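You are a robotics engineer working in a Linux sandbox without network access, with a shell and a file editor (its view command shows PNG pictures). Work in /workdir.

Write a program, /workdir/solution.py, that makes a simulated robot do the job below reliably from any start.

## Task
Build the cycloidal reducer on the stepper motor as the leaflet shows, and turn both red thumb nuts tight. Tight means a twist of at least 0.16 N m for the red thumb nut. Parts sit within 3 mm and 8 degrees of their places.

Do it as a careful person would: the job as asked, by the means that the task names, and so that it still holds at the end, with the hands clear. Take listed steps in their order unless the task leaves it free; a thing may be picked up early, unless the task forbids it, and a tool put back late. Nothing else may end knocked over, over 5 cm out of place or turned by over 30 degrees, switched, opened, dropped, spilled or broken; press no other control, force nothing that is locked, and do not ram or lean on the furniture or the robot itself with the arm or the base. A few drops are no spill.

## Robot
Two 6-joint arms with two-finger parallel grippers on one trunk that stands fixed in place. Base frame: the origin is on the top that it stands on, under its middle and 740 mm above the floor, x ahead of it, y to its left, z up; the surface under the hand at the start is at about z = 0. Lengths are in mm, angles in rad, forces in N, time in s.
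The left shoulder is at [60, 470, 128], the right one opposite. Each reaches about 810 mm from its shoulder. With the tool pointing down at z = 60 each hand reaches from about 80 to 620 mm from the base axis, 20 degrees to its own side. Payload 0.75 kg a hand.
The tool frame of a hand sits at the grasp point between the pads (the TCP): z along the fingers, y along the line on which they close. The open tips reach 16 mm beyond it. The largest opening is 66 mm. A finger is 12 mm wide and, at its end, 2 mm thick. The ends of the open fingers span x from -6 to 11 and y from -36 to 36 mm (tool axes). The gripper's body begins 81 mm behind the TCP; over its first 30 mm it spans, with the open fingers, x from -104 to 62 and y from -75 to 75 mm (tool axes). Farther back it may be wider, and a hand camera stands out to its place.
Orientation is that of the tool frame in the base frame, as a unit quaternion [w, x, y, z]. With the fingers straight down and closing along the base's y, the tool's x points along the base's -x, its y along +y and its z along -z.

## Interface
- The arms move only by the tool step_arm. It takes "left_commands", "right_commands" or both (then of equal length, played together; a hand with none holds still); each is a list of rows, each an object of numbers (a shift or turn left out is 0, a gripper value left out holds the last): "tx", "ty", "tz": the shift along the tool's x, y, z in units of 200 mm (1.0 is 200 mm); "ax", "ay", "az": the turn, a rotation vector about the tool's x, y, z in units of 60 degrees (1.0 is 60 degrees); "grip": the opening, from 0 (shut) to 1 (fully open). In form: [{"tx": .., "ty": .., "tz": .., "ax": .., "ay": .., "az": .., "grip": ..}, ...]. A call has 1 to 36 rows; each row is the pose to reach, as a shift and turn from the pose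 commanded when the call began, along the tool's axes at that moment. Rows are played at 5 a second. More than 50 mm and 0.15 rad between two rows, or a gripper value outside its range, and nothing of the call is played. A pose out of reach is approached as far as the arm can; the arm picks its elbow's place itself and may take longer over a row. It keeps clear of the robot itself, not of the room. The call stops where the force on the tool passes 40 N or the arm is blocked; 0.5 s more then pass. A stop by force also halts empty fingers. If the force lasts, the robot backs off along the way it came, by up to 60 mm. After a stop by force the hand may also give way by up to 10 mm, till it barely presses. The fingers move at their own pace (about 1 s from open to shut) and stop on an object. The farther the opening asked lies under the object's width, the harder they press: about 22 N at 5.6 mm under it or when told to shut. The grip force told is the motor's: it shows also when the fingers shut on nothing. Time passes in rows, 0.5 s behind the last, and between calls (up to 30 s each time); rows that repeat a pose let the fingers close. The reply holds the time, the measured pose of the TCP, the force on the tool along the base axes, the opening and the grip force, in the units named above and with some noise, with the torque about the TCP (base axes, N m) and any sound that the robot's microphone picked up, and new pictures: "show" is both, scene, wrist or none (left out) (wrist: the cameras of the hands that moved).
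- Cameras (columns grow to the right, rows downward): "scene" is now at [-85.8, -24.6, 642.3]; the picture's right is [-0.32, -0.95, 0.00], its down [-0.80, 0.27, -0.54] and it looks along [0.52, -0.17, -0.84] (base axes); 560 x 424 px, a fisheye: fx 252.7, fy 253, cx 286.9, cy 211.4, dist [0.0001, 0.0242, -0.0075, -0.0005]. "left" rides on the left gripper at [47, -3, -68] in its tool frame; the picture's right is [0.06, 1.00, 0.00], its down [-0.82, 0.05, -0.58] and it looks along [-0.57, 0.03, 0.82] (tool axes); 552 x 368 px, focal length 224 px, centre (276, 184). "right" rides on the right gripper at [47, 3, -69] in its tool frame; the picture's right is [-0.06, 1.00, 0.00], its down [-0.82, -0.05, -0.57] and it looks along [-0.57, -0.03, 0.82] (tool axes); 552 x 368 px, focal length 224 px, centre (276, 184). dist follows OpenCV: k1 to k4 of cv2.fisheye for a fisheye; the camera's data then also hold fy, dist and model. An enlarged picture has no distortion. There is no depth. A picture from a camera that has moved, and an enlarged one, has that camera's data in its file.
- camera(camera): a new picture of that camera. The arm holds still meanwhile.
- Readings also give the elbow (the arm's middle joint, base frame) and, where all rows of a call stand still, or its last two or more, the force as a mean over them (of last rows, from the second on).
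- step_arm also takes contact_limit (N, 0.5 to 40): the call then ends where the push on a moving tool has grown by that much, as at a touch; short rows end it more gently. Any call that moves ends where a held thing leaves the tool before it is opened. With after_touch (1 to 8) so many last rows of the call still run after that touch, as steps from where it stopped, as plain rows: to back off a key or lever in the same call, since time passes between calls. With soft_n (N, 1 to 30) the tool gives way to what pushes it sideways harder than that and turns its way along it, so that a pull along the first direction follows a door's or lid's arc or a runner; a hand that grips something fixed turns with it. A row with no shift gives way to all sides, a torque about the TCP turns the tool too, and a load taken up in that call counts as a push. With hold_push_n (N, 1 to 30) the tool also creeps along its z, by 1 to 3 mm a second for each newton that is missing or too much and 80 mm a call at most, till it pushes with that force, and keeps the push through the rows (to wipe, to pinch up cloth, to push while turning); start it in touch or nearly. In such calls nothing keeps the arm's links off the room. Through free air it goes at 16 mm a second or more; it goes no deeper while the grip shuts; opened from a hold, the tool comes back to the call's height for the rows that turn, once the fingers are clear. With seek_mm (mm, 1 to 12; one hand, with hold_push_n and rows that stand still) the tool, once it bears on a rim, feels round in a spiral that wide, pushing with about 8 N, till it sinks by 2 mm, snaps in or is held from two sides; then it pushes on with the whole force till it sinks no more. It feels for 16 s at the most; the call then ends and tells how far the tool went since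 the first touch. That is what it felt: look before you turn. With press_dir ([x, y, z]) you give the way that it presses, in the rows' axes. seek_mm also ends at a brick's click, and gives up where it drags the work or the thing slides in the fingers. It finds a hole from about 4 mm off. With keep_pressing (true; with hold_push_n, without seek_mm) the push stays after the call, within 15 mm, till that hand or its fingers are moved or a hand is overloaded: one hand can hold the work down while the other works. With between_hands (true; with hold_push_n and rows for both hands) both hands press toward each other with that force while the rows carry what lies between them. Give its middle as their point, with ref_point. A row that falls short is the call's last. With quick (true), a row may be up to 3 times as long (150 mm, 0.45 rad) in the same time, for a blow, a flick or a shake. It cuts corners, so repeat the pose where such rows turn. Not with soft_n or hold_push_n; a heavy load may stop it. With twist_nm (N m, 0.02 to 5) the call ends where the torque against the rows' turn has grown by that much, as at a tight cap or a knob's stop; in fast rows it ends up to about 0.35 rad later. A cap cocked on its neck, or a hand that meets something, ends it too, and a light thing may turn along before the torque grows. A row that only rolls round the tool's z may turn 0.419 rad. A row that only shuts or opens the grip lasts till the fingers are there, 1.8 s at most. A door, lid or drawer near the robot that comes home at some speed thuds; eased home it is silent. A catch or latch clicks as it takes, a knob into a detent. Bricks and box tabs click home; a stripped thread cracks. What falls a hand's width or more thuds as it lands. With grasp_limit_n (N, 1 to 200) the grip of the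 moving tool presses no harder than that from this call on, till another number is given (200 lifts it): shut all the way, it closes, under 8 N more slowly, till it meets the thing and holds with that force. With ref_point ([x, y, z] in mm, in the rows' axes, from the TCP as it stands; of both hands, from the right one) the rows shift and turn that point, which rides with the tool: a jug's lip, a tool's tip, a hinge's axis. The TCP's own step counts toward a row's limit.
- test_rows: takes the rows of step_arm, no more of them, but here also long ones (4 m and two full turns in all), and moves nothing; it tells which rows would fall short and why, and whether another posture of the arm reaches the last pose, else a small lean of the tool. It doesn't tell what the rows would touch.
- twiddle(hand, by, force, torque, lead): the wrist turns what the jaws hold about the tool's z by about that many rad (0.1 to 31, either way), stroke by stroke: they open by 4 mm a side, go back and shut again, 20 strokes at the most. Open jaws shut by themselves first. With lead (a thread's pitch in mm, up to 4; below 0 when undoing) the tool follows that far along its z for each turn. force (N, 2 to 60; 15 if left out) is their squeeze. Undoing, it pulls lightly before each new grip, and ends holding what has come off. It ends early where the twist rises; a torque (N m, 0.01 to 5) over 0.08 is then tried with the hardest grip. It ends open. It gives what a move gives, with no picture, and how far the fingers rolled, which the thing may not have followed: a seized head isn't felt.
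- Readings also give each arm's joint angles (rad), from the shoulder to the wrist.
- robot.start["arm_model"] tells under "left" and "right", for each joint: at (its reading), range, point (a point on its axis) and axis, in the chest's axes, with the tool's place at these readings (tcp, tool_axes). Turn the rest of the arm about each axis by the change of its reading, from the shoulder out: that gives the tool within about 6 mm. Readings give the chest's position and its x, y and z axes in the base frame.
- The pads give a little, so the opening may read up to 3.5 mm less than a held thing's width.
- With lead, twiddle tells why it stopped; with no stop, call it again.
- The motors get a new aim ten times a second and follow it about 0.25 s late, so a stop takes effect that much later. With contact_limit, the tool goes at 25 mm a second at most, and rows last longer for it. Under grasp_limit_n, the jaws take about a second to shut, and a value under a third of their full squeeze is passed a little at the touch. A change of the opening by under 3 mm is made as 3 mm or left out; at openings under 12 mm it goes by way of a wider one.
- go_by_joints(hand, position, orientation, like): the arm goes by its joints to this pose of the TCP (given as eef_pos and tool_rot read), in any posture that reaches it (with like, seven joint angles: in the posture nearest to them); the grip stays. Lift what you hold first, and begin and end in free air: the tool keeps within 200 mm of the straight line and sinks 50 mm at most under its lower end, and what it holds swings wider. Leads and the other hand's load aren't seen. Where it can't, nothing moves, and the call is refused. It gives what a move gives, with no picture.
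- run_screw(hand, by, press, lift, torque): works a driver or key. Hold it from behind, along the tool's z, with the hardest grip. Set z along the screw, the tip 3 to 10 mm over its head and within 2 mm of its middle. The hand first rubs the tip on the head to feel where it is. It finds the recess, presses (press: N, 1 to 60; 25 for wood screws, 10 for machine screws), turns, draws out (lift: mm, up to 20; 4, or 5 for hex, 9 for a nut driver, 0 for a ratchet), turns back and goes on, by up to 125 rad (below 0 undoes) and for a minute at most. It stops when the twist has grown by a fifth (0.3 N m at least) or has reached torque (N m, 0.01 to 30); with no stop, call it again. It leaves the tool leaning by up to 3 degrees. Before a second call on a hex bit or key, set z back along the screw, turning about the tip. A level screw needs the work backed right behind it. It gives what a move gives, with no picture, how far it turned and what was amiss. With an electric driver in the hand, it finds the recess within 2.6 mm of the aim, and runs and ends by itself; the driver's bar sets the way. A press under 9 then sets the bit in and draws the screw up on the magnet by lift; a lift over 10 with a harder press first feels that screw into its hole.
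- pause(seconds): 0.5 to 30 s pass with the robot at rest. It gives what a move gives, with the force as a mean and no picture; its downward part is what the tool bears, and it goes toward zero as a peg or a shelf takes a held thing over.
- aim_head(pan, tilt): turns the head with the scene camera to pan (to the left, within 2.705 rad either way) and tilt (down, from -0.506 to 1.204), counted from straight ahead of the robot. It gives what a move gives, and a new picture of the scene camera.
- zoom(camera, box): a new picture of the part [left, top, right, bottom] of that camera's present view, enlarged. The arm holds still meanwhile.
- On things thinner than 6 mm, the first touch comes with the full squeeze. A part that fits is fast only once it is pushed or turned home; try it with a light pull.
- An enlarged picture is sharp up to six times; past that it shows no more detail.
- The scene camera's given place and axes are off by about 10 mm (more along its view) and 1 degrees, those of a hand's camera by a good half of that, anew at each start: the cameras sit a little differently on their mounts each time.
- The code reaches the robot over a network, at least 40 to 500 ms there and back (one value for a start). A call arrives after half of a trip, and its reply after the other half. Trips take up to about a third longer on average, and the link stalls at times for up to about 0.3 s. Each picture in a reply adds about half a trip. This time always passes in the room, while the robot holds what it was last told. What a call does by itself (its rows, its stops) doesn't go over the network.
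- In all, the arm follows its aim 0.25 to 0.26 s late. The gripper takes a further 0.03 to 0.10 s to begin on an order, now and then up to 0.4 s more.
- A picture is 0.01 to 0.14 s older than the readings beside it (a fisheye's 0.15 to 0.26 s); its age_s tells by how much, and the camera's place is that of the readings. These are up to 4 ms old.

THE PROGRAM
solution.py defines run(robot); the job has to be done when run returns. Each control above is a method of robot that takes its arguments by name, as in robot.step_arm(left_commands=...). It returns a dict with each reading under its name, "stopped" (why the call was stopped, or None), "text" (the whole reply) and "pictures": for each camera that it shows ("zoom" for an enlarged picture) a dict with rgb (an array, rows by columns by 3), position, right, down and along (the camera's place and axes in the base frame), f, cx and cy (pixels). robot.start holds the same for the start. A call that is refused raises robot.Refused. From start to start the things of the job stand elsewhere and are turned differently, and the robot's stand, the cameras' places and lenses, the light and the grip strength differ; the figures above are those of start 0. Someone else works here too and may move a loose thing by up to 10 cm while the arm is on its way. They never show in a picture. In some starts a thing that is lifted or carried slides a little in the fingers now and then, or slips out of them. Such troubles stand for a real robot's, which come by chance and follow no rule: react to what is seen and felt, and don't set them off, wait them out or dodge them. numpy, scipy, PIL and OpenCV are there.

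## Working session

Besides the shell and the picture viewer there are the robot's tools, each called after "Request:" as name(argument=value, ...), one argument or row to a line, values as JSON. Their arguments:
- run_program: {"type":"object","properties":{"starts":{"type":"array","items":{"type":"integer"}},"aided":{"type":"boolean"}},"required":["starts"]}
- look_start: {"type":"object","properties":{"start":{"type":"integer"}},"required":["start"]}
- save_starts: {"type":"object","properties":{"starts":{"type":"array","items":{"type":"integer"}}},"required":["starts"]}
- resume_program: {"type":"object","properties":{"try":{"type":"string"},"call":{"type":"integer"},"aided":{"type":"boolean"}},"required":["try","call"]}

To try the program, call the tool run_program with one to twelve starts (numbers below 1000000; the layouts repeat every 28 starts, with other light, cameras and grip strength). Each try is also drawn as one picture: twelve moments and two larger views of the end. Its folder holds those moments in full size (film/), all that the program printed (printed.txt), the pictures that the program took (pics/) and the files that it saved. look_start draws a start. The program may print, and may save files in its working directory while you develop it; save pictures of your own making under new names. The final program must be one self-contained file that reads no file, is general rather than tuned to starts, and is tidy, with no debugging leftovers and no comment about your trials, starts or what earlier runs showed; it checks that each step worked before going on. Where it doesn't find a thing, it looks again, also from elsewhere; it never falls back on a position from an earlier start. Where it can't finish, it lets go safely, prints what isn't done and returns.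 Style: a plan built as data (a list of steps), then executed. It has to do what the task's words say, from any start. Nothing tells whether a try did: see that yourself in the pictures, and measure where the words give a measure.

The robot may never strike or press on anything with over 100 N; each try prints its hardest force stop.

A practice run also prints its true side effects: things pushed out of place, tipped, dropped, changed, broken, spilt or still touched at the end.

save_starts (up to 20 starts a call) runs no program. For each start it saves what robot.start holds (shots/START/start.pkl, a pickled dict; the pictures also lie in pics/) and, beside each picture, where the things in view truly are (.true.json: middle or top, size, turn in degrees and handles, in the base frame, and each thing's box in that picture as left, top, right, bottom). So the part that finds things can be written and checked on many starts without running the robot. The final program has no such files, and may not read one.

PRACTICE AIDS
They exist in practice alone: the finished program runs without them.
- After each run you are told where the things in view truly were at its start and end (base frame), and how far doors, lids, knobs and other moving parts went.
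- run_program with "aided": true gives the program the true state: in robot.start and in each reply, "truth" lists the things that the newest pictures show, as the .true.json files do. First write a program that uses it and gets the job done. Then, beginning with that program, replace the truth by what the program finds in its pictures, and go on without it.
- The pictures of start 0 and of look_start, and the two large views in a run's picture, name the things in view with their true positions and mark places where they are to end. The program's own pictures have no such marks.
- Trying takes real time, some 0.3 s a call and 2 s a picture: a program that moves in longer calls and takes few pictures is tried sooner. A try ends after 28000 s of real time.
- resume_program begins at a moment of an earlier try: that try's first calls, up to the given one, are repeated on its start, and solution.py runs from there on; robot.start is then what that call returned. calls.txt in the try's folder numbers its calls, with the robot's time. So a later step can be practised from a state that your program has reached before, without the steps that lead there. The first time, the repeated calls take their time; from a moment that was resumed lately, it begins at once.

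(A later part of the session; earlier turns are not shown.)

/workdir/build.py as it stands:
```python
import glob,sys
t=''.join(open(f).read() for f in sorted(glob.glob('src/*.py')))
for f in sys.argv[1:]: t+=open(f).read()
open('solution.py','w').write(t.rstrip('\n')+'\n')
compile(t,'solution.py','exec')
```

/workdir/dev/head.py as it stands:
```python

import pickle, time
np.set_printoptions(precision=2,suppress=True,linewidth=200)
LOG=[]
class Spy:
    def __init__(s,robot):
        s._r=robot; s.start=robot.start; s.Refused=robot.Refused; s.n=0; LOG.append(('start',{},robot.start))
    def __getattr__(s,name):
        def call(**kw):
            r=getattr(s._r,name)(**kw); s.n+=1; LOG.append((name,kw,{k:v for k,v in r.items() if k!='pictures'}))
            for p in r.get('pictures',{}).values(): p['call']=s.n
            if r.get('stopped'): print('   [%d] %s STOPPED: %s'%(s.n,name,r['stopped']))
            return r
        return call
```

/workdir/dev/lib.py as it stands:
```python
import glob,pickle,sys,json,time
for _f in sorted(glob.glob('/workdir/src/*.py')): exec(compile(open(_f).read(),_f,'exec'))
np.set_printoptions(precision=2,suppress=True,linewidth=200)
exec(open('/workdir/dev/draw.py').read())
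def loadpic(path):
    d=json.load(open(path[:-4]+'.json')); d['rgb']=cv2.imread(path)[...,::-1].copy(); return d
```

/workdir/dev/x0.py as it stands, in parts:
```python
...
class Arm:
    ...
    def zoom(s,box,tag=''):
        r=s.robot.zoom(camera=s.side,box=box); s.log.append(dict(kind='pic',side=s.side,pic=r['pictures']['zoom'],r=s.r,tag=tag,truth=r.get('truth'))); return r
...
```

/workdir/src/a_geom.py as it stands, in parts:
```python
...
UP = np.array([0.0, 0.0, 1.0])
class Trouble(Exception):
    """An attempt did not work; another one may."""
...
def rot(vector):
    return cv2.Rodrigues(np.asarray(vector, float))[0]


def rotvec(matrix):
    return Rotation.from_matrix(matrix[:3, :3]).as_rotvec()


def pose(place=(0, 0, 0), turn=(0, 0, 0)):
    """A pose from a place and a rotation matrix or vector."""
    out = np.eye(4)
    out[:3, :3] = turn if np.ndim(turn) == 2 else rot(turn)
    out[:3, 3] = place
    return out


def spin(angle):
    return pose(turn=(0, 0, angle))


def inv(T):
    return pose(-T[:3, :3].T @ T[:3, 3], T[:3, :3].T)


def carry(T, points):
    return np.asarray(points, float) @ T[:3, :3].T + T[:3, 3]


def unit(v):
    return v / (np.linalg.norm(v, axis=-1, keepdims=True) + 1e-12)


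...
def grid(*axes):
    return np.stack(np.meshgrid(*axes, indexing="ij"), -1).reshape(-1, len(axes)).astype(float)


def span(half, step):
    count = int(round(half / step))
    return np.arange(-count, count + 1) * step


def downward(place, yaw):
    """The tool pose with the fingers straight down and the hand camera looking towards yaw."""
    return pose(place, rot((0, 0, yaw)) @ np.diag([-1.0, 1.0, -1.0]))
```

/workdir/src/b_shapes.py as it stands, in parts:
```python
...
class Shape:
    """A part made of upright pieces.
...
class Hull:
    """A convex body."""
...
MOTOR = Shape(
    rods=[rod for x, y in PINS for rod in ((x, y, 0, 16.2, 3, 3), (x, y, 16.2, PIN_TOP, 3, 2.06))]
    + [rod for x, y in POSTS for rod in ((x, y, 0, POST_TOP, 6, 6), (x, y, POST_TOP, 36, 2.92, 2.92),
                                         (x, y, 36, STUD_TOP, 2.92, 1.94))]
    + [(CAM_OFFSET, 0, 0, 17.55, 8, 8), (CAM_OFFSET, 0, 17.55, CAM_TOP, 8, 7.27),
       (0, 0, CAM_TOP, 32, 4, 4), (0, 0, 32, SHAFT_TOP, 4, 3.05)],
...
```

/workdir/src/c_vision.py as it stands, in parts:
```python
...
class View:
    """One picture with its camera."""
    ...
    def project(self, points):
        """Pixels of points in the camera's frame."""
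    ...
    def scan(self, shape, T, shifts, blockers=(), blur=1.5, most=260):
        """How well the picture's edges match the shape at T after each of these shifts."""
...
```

Request:
run_program(
  starts=[2,3],
)

```text
start 2: the program ran to its end; ended at 427 s after 282 calls; force stops 0; side effects: none; picture: runs/008_start2/film.png
truly, at the start (base frame, mm): roller middle [329.0, 208.0, 8.0], turned -122.0 degrees; roller middle [376.0, 70.0, 8.0], turned 117.0 degrees; lobed disc middle [307.0, 85.0, 10.0], turned -57.0 degrees; output flange middle [178.0, 12.0, 24.0], turned 48.0 degrees; cover middle [302.0, -280.0, 8.0], turned 136.0 degrees; red thumb nut middle [286.0, -141.0, 7.0], turned 41.0 degrees; red thumb nut middle [332.0, -142.0, 7.0], turned 93.0 degrees; leaflet middle [548.0, -13.0, 133.0], turned -92.0 degrees; brass thumb nut middle [265.0, 325.0, 7.0], turned 90.0 degrees; brass thumb nut middle [205.0, 325.0, 7.0], turned 90.0 degrees; toothed rack middle [271.0, 425.0, 16.0], turned 86.0 degrees; cover plate middle [355.0, 425.0, 9.0], turned -2.0 degrees; toothed rack middle [195.0, 424.0, 16.0], turned -87.0 degrees; leaflet middle [544.0, 590.0, 133.0], turned -90.0 degrees
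truly, at the end (base frame, mm): roller middle [212.0, 190.0, 8.0], turned 96.0 degrees; roller middle [204.0, 80.0, 8.0], turned -43.0 degrees; roller middle [329.0, 208.0, 8.0], turned -122.0 degrees; roller middle [211.0, 150.0, 8.0], turned 34.0 degrees; roller middle [376.0, 70.0, 8.0], turned 117.0 degrees; lobed disc middle [307.0, 85.0, 10.0], turned -57.0 degrees; output flange middle [178.0, 12.0, 24.0], turned 48.0 degrees; cover middle [302.0, -280.0, 8.0], turned 136.0 degrees; red thumb nut middle [286.0, -141.0, 7.0], turned 41.0 degrees; red thumb nut middle [332.0, -142.0, 7.0], turned 93.0 degrees; leaflet middle [548.0, -13.0, 133.0], turned -92.0 degrees; toothed rack middle [271.0, 425.0, 16.0], turned 86.0 degrees; brass thumb nut middle [265.0, 325.0, 7.0], turned 90.0 degrees; cover plate middle [355.0, 425.0, 9.0], turned -2.0 degrees; toothed rack middle [195.0, 424.0, 16.0], turned -87.0 degrees; brass thumb nut middle [205.0, 325.0, 7.0], turned 90.0 degrees
relax rms rad/tan/z [1.05 0.57 1.51 0.97 0.63 1.16 1.   0.48 1.79] q [1.15 2.62 5.02 1.44 4.81 1.03]
keep rms rad/tan/z [0.58 0.82 1.43 0.71 0.73 1.6  0.4  0.53 0.94] q [1.53 3.76 6.23 1.8  5.24 1.71]
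wig rms rad/tan/z [0.44 0.96 0.62 0.76 0.91 1.13 0.43 0.9  1.42] q [1.34 2.77 4.86 2.27 3.97 5.76]
slow rms rad/tan/z [0.55 0.74 1.   0.4  0.72 1.36 0.32 0.45 1.24] q [0.96 2.95 5.55 2.05 4.56 2.43]
one rms rad/tan/z [0.46 0.7  1.34 0.4  0.82 1.39 0.64 0.86 1.3 ] q [1.59 1.79 4.95 1.64 4.97 2.36]
[[ -5.68 -15.31 -10.31  -0.45   5.87  -1.27]
 [  7.15   5.93  -2.66   3.61   3.09   5.58]]

start 3: the program ran to its end; ended at 427 s after 282 calls; force stops 0; side effects: none; picture: runs/008_start3/film.png
truly, at the start (base frame, mm): roller middle [305.0, 136.0, 8.0], turned -35.0 degrees; roller middle [416.0, -82.0, 8.0], turned 89.0 degrees; lobed disc middle [392.0, 203.0, 10.0], turned -4.0 degrees; output flange middle [296.0, 199.0, 24.0], turned 5.0 degrees; cover middle [341.0, -201.0, 8.0], turned -137.0 degrees; red thumb nut middle [171.0, -196.0, 7.0], turned -149.0 degrees; red thumb nut middle [217.0, -168.0, 7.0], turned 167.0 degrees; cover plate middle [355.0, 475.0, 9.0], turned -2.0 degrees; brass thumb nut middle [265.0, 375.0, 7.0], turned 90.0 degrees; leaflet middle [566.0, 38.0, 133.0], turned -88.0 degrees; toothed rack middle [270.0, 476.0, 16.0], turned 86.0 degrees; brass thumb nut middle [205.0, 375.0, 7.0], turned 90.0 degrees; leaflet middle [543.0, 640.0, 133.0], turned -90.0 degrees; toothed rack middle [194.0, 475.0, 16.0], turned -87.0 degrees
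truly, at the end (base frame, mm): roller middle [263.0, 139.0, 8.0], turned 73.0 degrees; roller middle [204.0, 84.0, 8.0], turned 112.0 degrees; roller middle [416.0, -82.0, 8.0], turned 89.0 degrees; lobed disc middle [392.0, 203.0, 10.0], turned -4.0 degrees; output flange middle [296.0, 199.0, 24.0], turned 5.0 degrees; cover middle [341.0, -201.0, 8.0], turned -137.0 degrees; red thumb nut middle [171.0, -196.0, 7.0], turned -149.0 degrees; red thumb nut middle [217.0, -168.0, 7.0], turned 167.0 degrees; brass thumb nut middle [265.0, 375.0, 7.0], turned 90.0 degrees; leaflet middle [566.0, 38.0, 133.0], turned -88.0 degrees; toothed rack middle [270.0, 476.0, 16.0], turned 86.0 degrees; brass thumb nut middle [205.0, 375.0, 7.0], turned 90.0 degrees; cover plate middle [355.0, 475.0, 9.0], turned -2.0 degrees; toothed rack middle [194.0, 475.0, 16.0], turned -87.0 degrees; leaflet middle [543.0, 640.0, 133.0], turned -90.0 degrees
relax rms rad/tan/z [1.33 0.59 1.24 0.71 0.69 1.29 0.83 0.31 0.85] q [0.71 2.86 3.76 1.85 3.74 0.56]
keep rms rad/tan/z [0.43 0.65 2.09 0.46 0.89 1.63 0.48 0.49 1.63] q [1.23 1.8  6.28 1.15 5.39 1.68]
wig rms rad/tan/z [1.23 0.85 1.16 0.73 0.73 1.4  1.06 0.61 1.59] q [1.19 2.91 5.56 2.06 4.52 5.77]
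slow rms rad/tan/z [0.64 0.67 1.24 0.53 0.52 0.95 0.44 0.8  1.75] q [1.28 2.44 5.07 1.94 4.93 2.69]
one rms rad/tan/z [0.53 0.6  1.09 0.45 0.67 1.04 0.34 0.51 1.63] q [1.04 2.16 6.34 1.44 4.73 2.59]
[[ -6.09 -15.63 -11.66   2.29  -3.08  -5.32]
 [  5.47   8.75   5.58   4.04   1.52   7.77]]
```

```bash
cd /workdir
cat > src/d_arm.py <<'EOF'

# ---------------------------------------------------------------- arms

JOINTS = [0, 1, 3, 4, 5, 6]
JOINT_AXES = np.eye(3)[[2, 1, 1, 2, 1, 2]]
FULL_GAP = 66.0
LEAST_BEND = 0.25       # of the elbow
ROOM_BEHIND = 45.0      # how far the upper arm may swing out sideways behind its shoulder


class Linkage:
    """The geometry of one arm, and what its pictures have told about its errors.

    The errors are the shoulder's shift (3), the joints' offsets (6), their sag (3), and the
    camera's shift (3) and turn (3) on its mount.
    """

    def __init__(self, start, side):
        model = start["arm_model"][side]
        shoulder, elbow, wrist = np.array(model["point"])[[1, 3, 5]]
        self.shoulder = shoulder + start["chest position"]
        self.limits = np.array(model["range"])[JOINTS] + (0.08, -0.08)
        self.upper, self.fore, self.hand = np.linalg.norm([elbow - shoulder, wrist - elbow, model["tcp"] - wrist], axis=1)
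        upper = rot(-model["at"][1] * JOINT_AXES[1]) @ rot(-model["at"][0] * UP) @ (elbow - shoulder)
        self.crank = np.arctan2(upper[0], upper[2])
        self.links = np.array([0 * UP, upper * (1, 0, 1), self.fore * UP, 0 * UP, self.hand * UP, 0 * UP])
        self.given_mount = inv(self.nominal(np.array(model["at"])[JOINTS])) @ View(start["pictures"][side]).pose
        self.errors = np.zeros(18)
        self.doubt = np.diag(np.square([12, 12, 2] + [0.035] * 6 + [0.02] * 3 + [8] * 3 + [0.012] * 3))

    def nominal(self, q):
        """The tool's pose as the robot reckons it."""
        place, axes = self.shoulder, np.eye(3)
        for angle, axis, link in zip(q, JOINT_AXES, self.links):
            axes = axes @ rot(angle * axis)
            place = place + axes @ link
        return pose(place, axes)

    def deflection(self, q, errors):
        upper, fore, hand = np.sin([q[1] + self.crank, q[1] + q[2], q[1] + q[2] + q[4]])
        return errors[3:9] + (0, errors[9] * (upper + 0.6 * fore + 0.2 * hand), errors[10] * (fore + 0.35 * hand),
                              0, errors[11] * hand, 0)

    def tool(self, q, errors=None):
        """Where the tool truly is at these joint readings."""
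        errors = self.errors if errors is None else errors
        return pose(errors[:3]) @ self.nominal(q + self.deflection(q, errors))

    def mount(self, errors=None):
        """The camera's pose in the tool's frame."""
        errors = self.errors if errors is None else errors
        return pose(errors[12:15]) @ self.given_mount @ pose(turn=errors[15:18])

    def posture(self, T):
        """The joint readings for tool pose T, and how far the reach keeps the tool from it."""
        wrist = T[:3, 3] - self.hand * T[:3, 2] - self.shoulder - self.errors[:3]
        bearing, radius, height = np.arctan2(wrist[1], wrist[0]), np.hypot(*wrist[:2]), wrist[2]
        back = self.crank - np.arcsin(min(0.6, ROOM_BEHIND / self.upper / (abs(np.sin(bearing)) + 1e-6)))
        nearest = self.upper * np.sin(back) + np.sqrt(max(self.fore ** 2 - (height - self.upper * np.cos(back)) ** 2, 0))
        longest = abs(self.upper + self.fore * np.exp(1j * LEAST_BEND))
        reached = np.clip(radius, nearest, np.sqrt(max(longest ** 2 - height ** 2, 0)))
        bend = np.arccos(np.clip((reached ** 2 + height ** 2 - self.upper ** 2 - self.fore ** 2)
                                 / (2 * self.upper * self.fore), -1, 1))
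        lean = np.arctan2(reached, height) - np.angle(self.upper + self.fore * np.exp(1j * bend))
        rest = (rot(bearing * UP) @ rot((lean + bend) * JOINT_AXES[1])).T @ T[:3, :3]
        q = np.array([bearing, lean - self.crank, bend + self.crank, np.arctan2(rest[1, 2], rest[0, 2]),
                      np.arccos(np.clip(rest[2, 2], -1, 1)), np.arctan2(rest[2, 1], -rest[2, 0])])
        q -= self.deflection(q - self.deflection(q, self.errors), self.errors)
        within = np.clip(q, *self.limits.T)
        return within, abs(radius - reached) + self.hand * abs(within - q).max()

    def learn(self, miss, noise):
        """A Kalman step that shrinks miss(errors).  Returns the miss that is left, or None if it is absurd."""
        errors = self.errors
        for _ in range(2):
            now = miss(errors)
            jacobian = np.array([miss(errors + 1e-4 * nudge) - now for nudge in np.eye(18)]).T / 1e-4
            surprise = now + jacobian @ (self.errors - errors)
            weight = np.linalg.inv(jacobian @ self.doubt @ jacobian.T + noise)
            gain = self.doubt @ jacobian.T @ weight
            errors = self.errors - gain @ surprise
        if surprise @ weight @ surprise > 60:
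            return None
        self.errors, self.doubt = errors, self.doubt - gain @ jacobian @ self.doubt
        return miss(errors)


class Arm(Linkage):
    """One arm, steered joint by joint.

    A joint stays put until its command leads it by more than its friction band.  The middle and the
    half width of each band are learnt from every move and added to the commands.
    """

    def __init__(self, robot, side):
        super().__init__(robot.start, side)
        self.robot, self.side = robot, side
        self.read(robot.start)
        self.aim, self.in_step = self.q.copy(), False
        self.opening = FULL_GAP
        self.friction = np.array([[0, -6, 0, 0, 0, 0], [6, 11, 7, 2, 2, 6]]).T * 1e-3
        self.friction_doubt = np.array([np.diag([0.008 ** 2, (0.2 * band) ** 2]) for band in self.friction[:, 1]])

    def read(self, reply):
        self.q = np.array(reply[self.side + "_joint angles"])[JOINTS]
        self.gap = reply[self.side + "_finger_gap"]
        self.force = np.array(reply[self.side + "_force"])
        return reply

    def here(self):
        return self.tool(self.q)

    def eye(self):
        return self.here() @ self.mount()

    def jump(self, q):
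        """Goes to q in one go through free air; after that the commanded pose is known exactly."""
        T = self.nominal(q)
        x, y, z, w = Rotation.from_matrix(T[:3, :3]).as_quat().tolist()
        self.read(self.robot.go_by_joints(hand=self.side, position=T[:3, 3].tolist(), orientation=[w, x, y, z],
                                          like=np.insert(q, 2, 0).tolist()))
        self.aim, self.in_step = q.copy(), True

    def play(self, aims, **options):
        """Commands these joint angles, one set a row."""
        rows, start = [], inv(self.nominal(self.aim))
        for aim in aims:
            step = start @ self.nominal(aim)
            values = [*step[:3, 3] / 200, *rotvec(step) / (np.pi / 3), self.opening / FULL_GAP]
            rows.append(dict(zip(("tx", "ty", "tz", "ax", "ay", "az", "grip"), map(float, values))))
        reply = self.read(self.robot.step_arm(**{self.side + "_commands": rows}, **options))
        self.aim = np.array(aims[-1])
        if reply["stopped"]:
            self.lose_step()
        return reply

    def lose_step(self):
        """After a move that the robot steered itself, the commanded pose is only roughly known."""
        self.aim, self.in_step = self.q.copy(), False

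    def grip(self, opening, **options):
        self.opening = float(np.clip(opening, 0, FULL_GAP))
        self.play([self.aim] * 2, **options)

    def follow(self, corners, pace=30.0, learn=True, **options):
        """Drives the joints straight from corner to corner, by at most pace mm a row."""
        path = [self.q]
        for corner in corners:
            probes = [self.nominal(q) for q in np.linspace(path[-1], corner, 5)]
            steps = [inv(a) @ b for a, b in zip(probes, probes[1:])]
            count = max(max(np.linalg.norm(step[:3, 3]) / pace, np.linalg.norm(rotvec(step)) / 0.1) for step in steps)
            path += list(np.linspace(path[-1], corner, int(4 * count) + 2)[1:])
        path = np.array(path)
        middle, band = self.friction.T
        aims, senses = [self.aim], np.zeros(6)
        for before, q in zip(path, path[1:]):
            senses = np.where(abs(q - before) > 1e-4, np.sign(q - before), senses) * (np.ptp(path, axis=0) > 0.0011)
            aims.append(np.where(senses == 0, aims[-1], q + middle + senses * band))
        aims = aims[1:] + aims[-1:]
        for first in range(0, len(aims), 24):
            if self.play(aims[first:first + 24], **options)["stopped"]:
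                raise Trouble("the %s arm was stopped on its way" % self.side)
        if learn:
            self.learn_friction(path, senses)

    def learn_friction(self, path, senses):
        """Updates the friction bands by where the joints came to rest."""
        travel = np.ptp(path, axis=0)[:5].max()
        for joint, sense in enumerate(senses):
            band = self.friction[joint, 1]
            doubt = self.friction_doubt[joint] + np.diag([(0.0005 + 0.008 * travel) ** 2, (band * (0.02 + 0.1 * travel)) ** 2])
            if sense:
                short = path[-1, joint] - self.q[joint]
                if abs(self.q[joint] - path[0, joint]) < 0.001:
                    short += sense * 0.001
                row = np.array([1, sense])
                gain = doubt @ row / (row @ doubt @ row + (0.004 if joint in (2, 4) else 0.002) ** 2)
                self.friction[joint] += gain * np.clip(short, -0.02, 0.02)
                self.friction[joint, 1] = np.clip(self.friction[joint, 1], 0.001, 0.03)
                doubt -= np.outer(gain, row @ doubt)
            self.friction_doubt[joint] = doubt

    def glide(self, T, pace=12.0, **options):
        """Moves the tool along a straight line to pose T."""
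        start = self.here()
        step = inv(start) @ T
        parts = np.linspace(0, 1, int(np.linalg.norm(step[:3, 3]) / 12) + 2)[1:]
        self.follow([self.posture(start @ pose(step[:3, 3] * part, rotvec(step) * part))[0] for part in parts],
                    pace, **options)
EOF
python3 - <<'EOF'
import re
s=open('/workdir/src/b_shapes.py').read()
s+='''

# The tool's frame has its z axis along the fingers; their tips are TIP_REACH beyond its origin.
TIP_REACH, TIP_MIDDLE = 16.0, 3.3


def fingertips(gap):
    """The edges of the fingertips that stand out in the hand's picture, in the tool's frame."""
    outer, near, far = np.array([[4.81, 2.64, 0], [4.81, -0.1, 0], [-4.81, -0.1, 0]]) + (TIP_MIDDLE, gap / 2, TIP_REACH)
    lines = np.array([(outer, outer + (6.15, 13.14, -30)), (near, far), (far, far + (-10.59, 3.03, -30))])
    return Shape(lines=np.vstack([lines, lines * (1, -1, 1)]), pitch=1.0)


def finger_corners(gap, heights):
    """Points round one finger at these heights above its tip."""
    h, along, across = grid(heights, np.linspace(0, 1, 5), (0, 1)).T
    back = np.interp(h, (0, 70, 86), (-4.8, -31, -31))
    front = np.interp(h, (0, 48, 60, 86), (4.8, 14.7, 25, 25))
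    inner, outer = np.interp(h, (0, 30, 86), (0, 3, 3)), np.interp(h, (0, 48, 86), (2.6, 23.6, 24.5))
    return np.c_[TIP_MIDDLE + back + (front - back) * along, gap / 2 + inner + (outer - inner) * across, TIP_REACH - h]


def finger_hulls(gap):
    pieces = [finger_corners(gap, heights) for heights in ((0, 30, 48), (48, 60, 70, 76))]
    return [Hull(corners * (1, side, 1)) for corners in pieces for side in (1, -1)]


def hand_points(gap):
    """Points on the fingers, their rail, the cameras and the wrist."""
    finger = finger_corners(gap, np.r_[0:40:4, 40:86:9])
    boxes = [grid(np.linspace(*xs, nx), np.linspace(-y, y, ny), TIP_REACH - np.array(heights))
             for xs, nx, y, ny, heights in (((-36, 35), 6, 79, 12, (84, 122)), ((35, 68), 3, 14, 3, (80, 112)),
                                            ((-116, -36), 7, 26, 4, (105, 158)), ((-42, 42), 3, 42, 3, (170, 235)))]
    return np.vstack([finger, finger * (1, -1, 1), *boxes])
'''
open('/workdir/src/b_shapes.py','w').write(s)
s=open('/workdir/src/a_geom.py').read()
s=s.replace('''def spin(angle):''','''def vector(T):
    return np.r_[T[:3, 3], rotvec(T)]


def spin(angle):''')
open('/workdir/src/a_geom.py','w').write(s)
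EOF
cat > dev/x4.py <<'EOF'
def run(robot):
    robot=Spy(robot); A={s:Arm(robot,s) for s in ('left','right')}; out=[]
    for s,sg in (('left',1),('right',-1)):
        a=A[s]; a.jump(a.posture(downward((290,sg*410,270),0))[0])
    r=robot.aim_head(pan=0.0,tilt=1.05); v=View(r['pictures']['scene']); C=inv(v.pose)
    out.append(dict(tag='scene',pic=r['pictures']['scene'],truth=r.get('truth')))
    for x,y,h in ((260,170,230),(260,-190,230),(480,0,330),(300,-30,130)):
        px=v.project(carry(C,grid((x-h,x+h),(y-h,y+h),[0]))); c=v.project(carry(C,(x,y,0))); d=np.ptp(px,axis=0).max()/2
        box=[int(c[0]-d),int(c[1]-d),int(c[0]+d),int(c[1]+d)]
        r=robot.zoom(camera='scene',box=box); out.append(dict(tag='tile',pic=r['pictures']['zoom'],box=box,truth=r.get('truth')))
    g=grid(span(60,3),span(80,3),[0])
    m=g[v.scan(MOTOR,C@pose((305,-30,62)),g@C[:3,:3].T,blur=1.0).argmax(),:2]+(305,-30); print(m)
    for s,sg in (('left',1),('right',-1)):
        a=A[s]; u=unit(m-a.shoulder[:2]); b=np.arctan2(u[1],u[0])
        def pic(tag):
            r=robot.camera(camera=s); out.append(dict(side=s,tag=tag,q=a.q.copy(),pic=r['pictures'][s],m=m,gap=a.gap,truth=r.get('truth')))
        pic('park')
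        for yaw,z,back,lean in ((0,200,0,0),(1.4,180,30,0),(-1.4,180,30,0),(2.6,170,20,0),(0,200,150,.45),(0,160,0,0)):
            d=np.array([np.cos(b+yaw),np.sin(b+yaw)])
            T=downward((*(m-u*back+d*(0 if lean else 15)),z),b+yaw)@pose(turn=(0,-lean,0))
            a.follow([a.posture(T)[0]]); pic('motor')
        a.follow([a.posture(downward((290,sg*410,270),0))[0]]); print(s,a.friction.T*1e3)
    pickle.dump((out,LOG),open('log.pkl','wb'))
EOF
python3 build.py dev/head.py dev/x4.py && python3 - <<'EOF'
exec(open('/workdir/dev/lib.py').read())
st=pickle.load(open('shots/0/start.pkl','rb'))
for s in('left','right'):
    L=Linkage(st,s); q=np.array(st[s+'_joint angles'])[JOINTS]; print(L.upper,L.fore,L.hand,L.crank,L.nominal(q)[:3,3],st[s+'_eef_pos'],L.given_mount[:3,3])
    L.errors=np.random.normal(size=18)*np.sqrt(np.diag(L.doubt)); print((L.posture(L.tool(q))[0]-q)*1e3)
    T=downward((0,0,0),0)@pose(turn=(0,-.45,0)); print(T[:3,2])
EOF
```

```text
305.89310224325095 300.04288026880425 199.75570079474576 -0.5851894718111432 [162.7  651.51 277.21] [273.4, 94.1, 277.1] [ -61.59 -563.61  -59.36]
[  0.    12.95  79.91   0.11 -93.08   0.4 ]
[ 0.43  0.   -0.9 ]
305.87562831974697 299.95054592382394 199.74856695355788 0.19596753785312965 [ 305.59 -176.44  251.94] [305.7, -176.6, 251.8] [ 47.36   3.   -68.88]
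[-0.    0.   -0.    0.   -0.01  0.  ]
[ 0.43  0.   -0.9 ]
```

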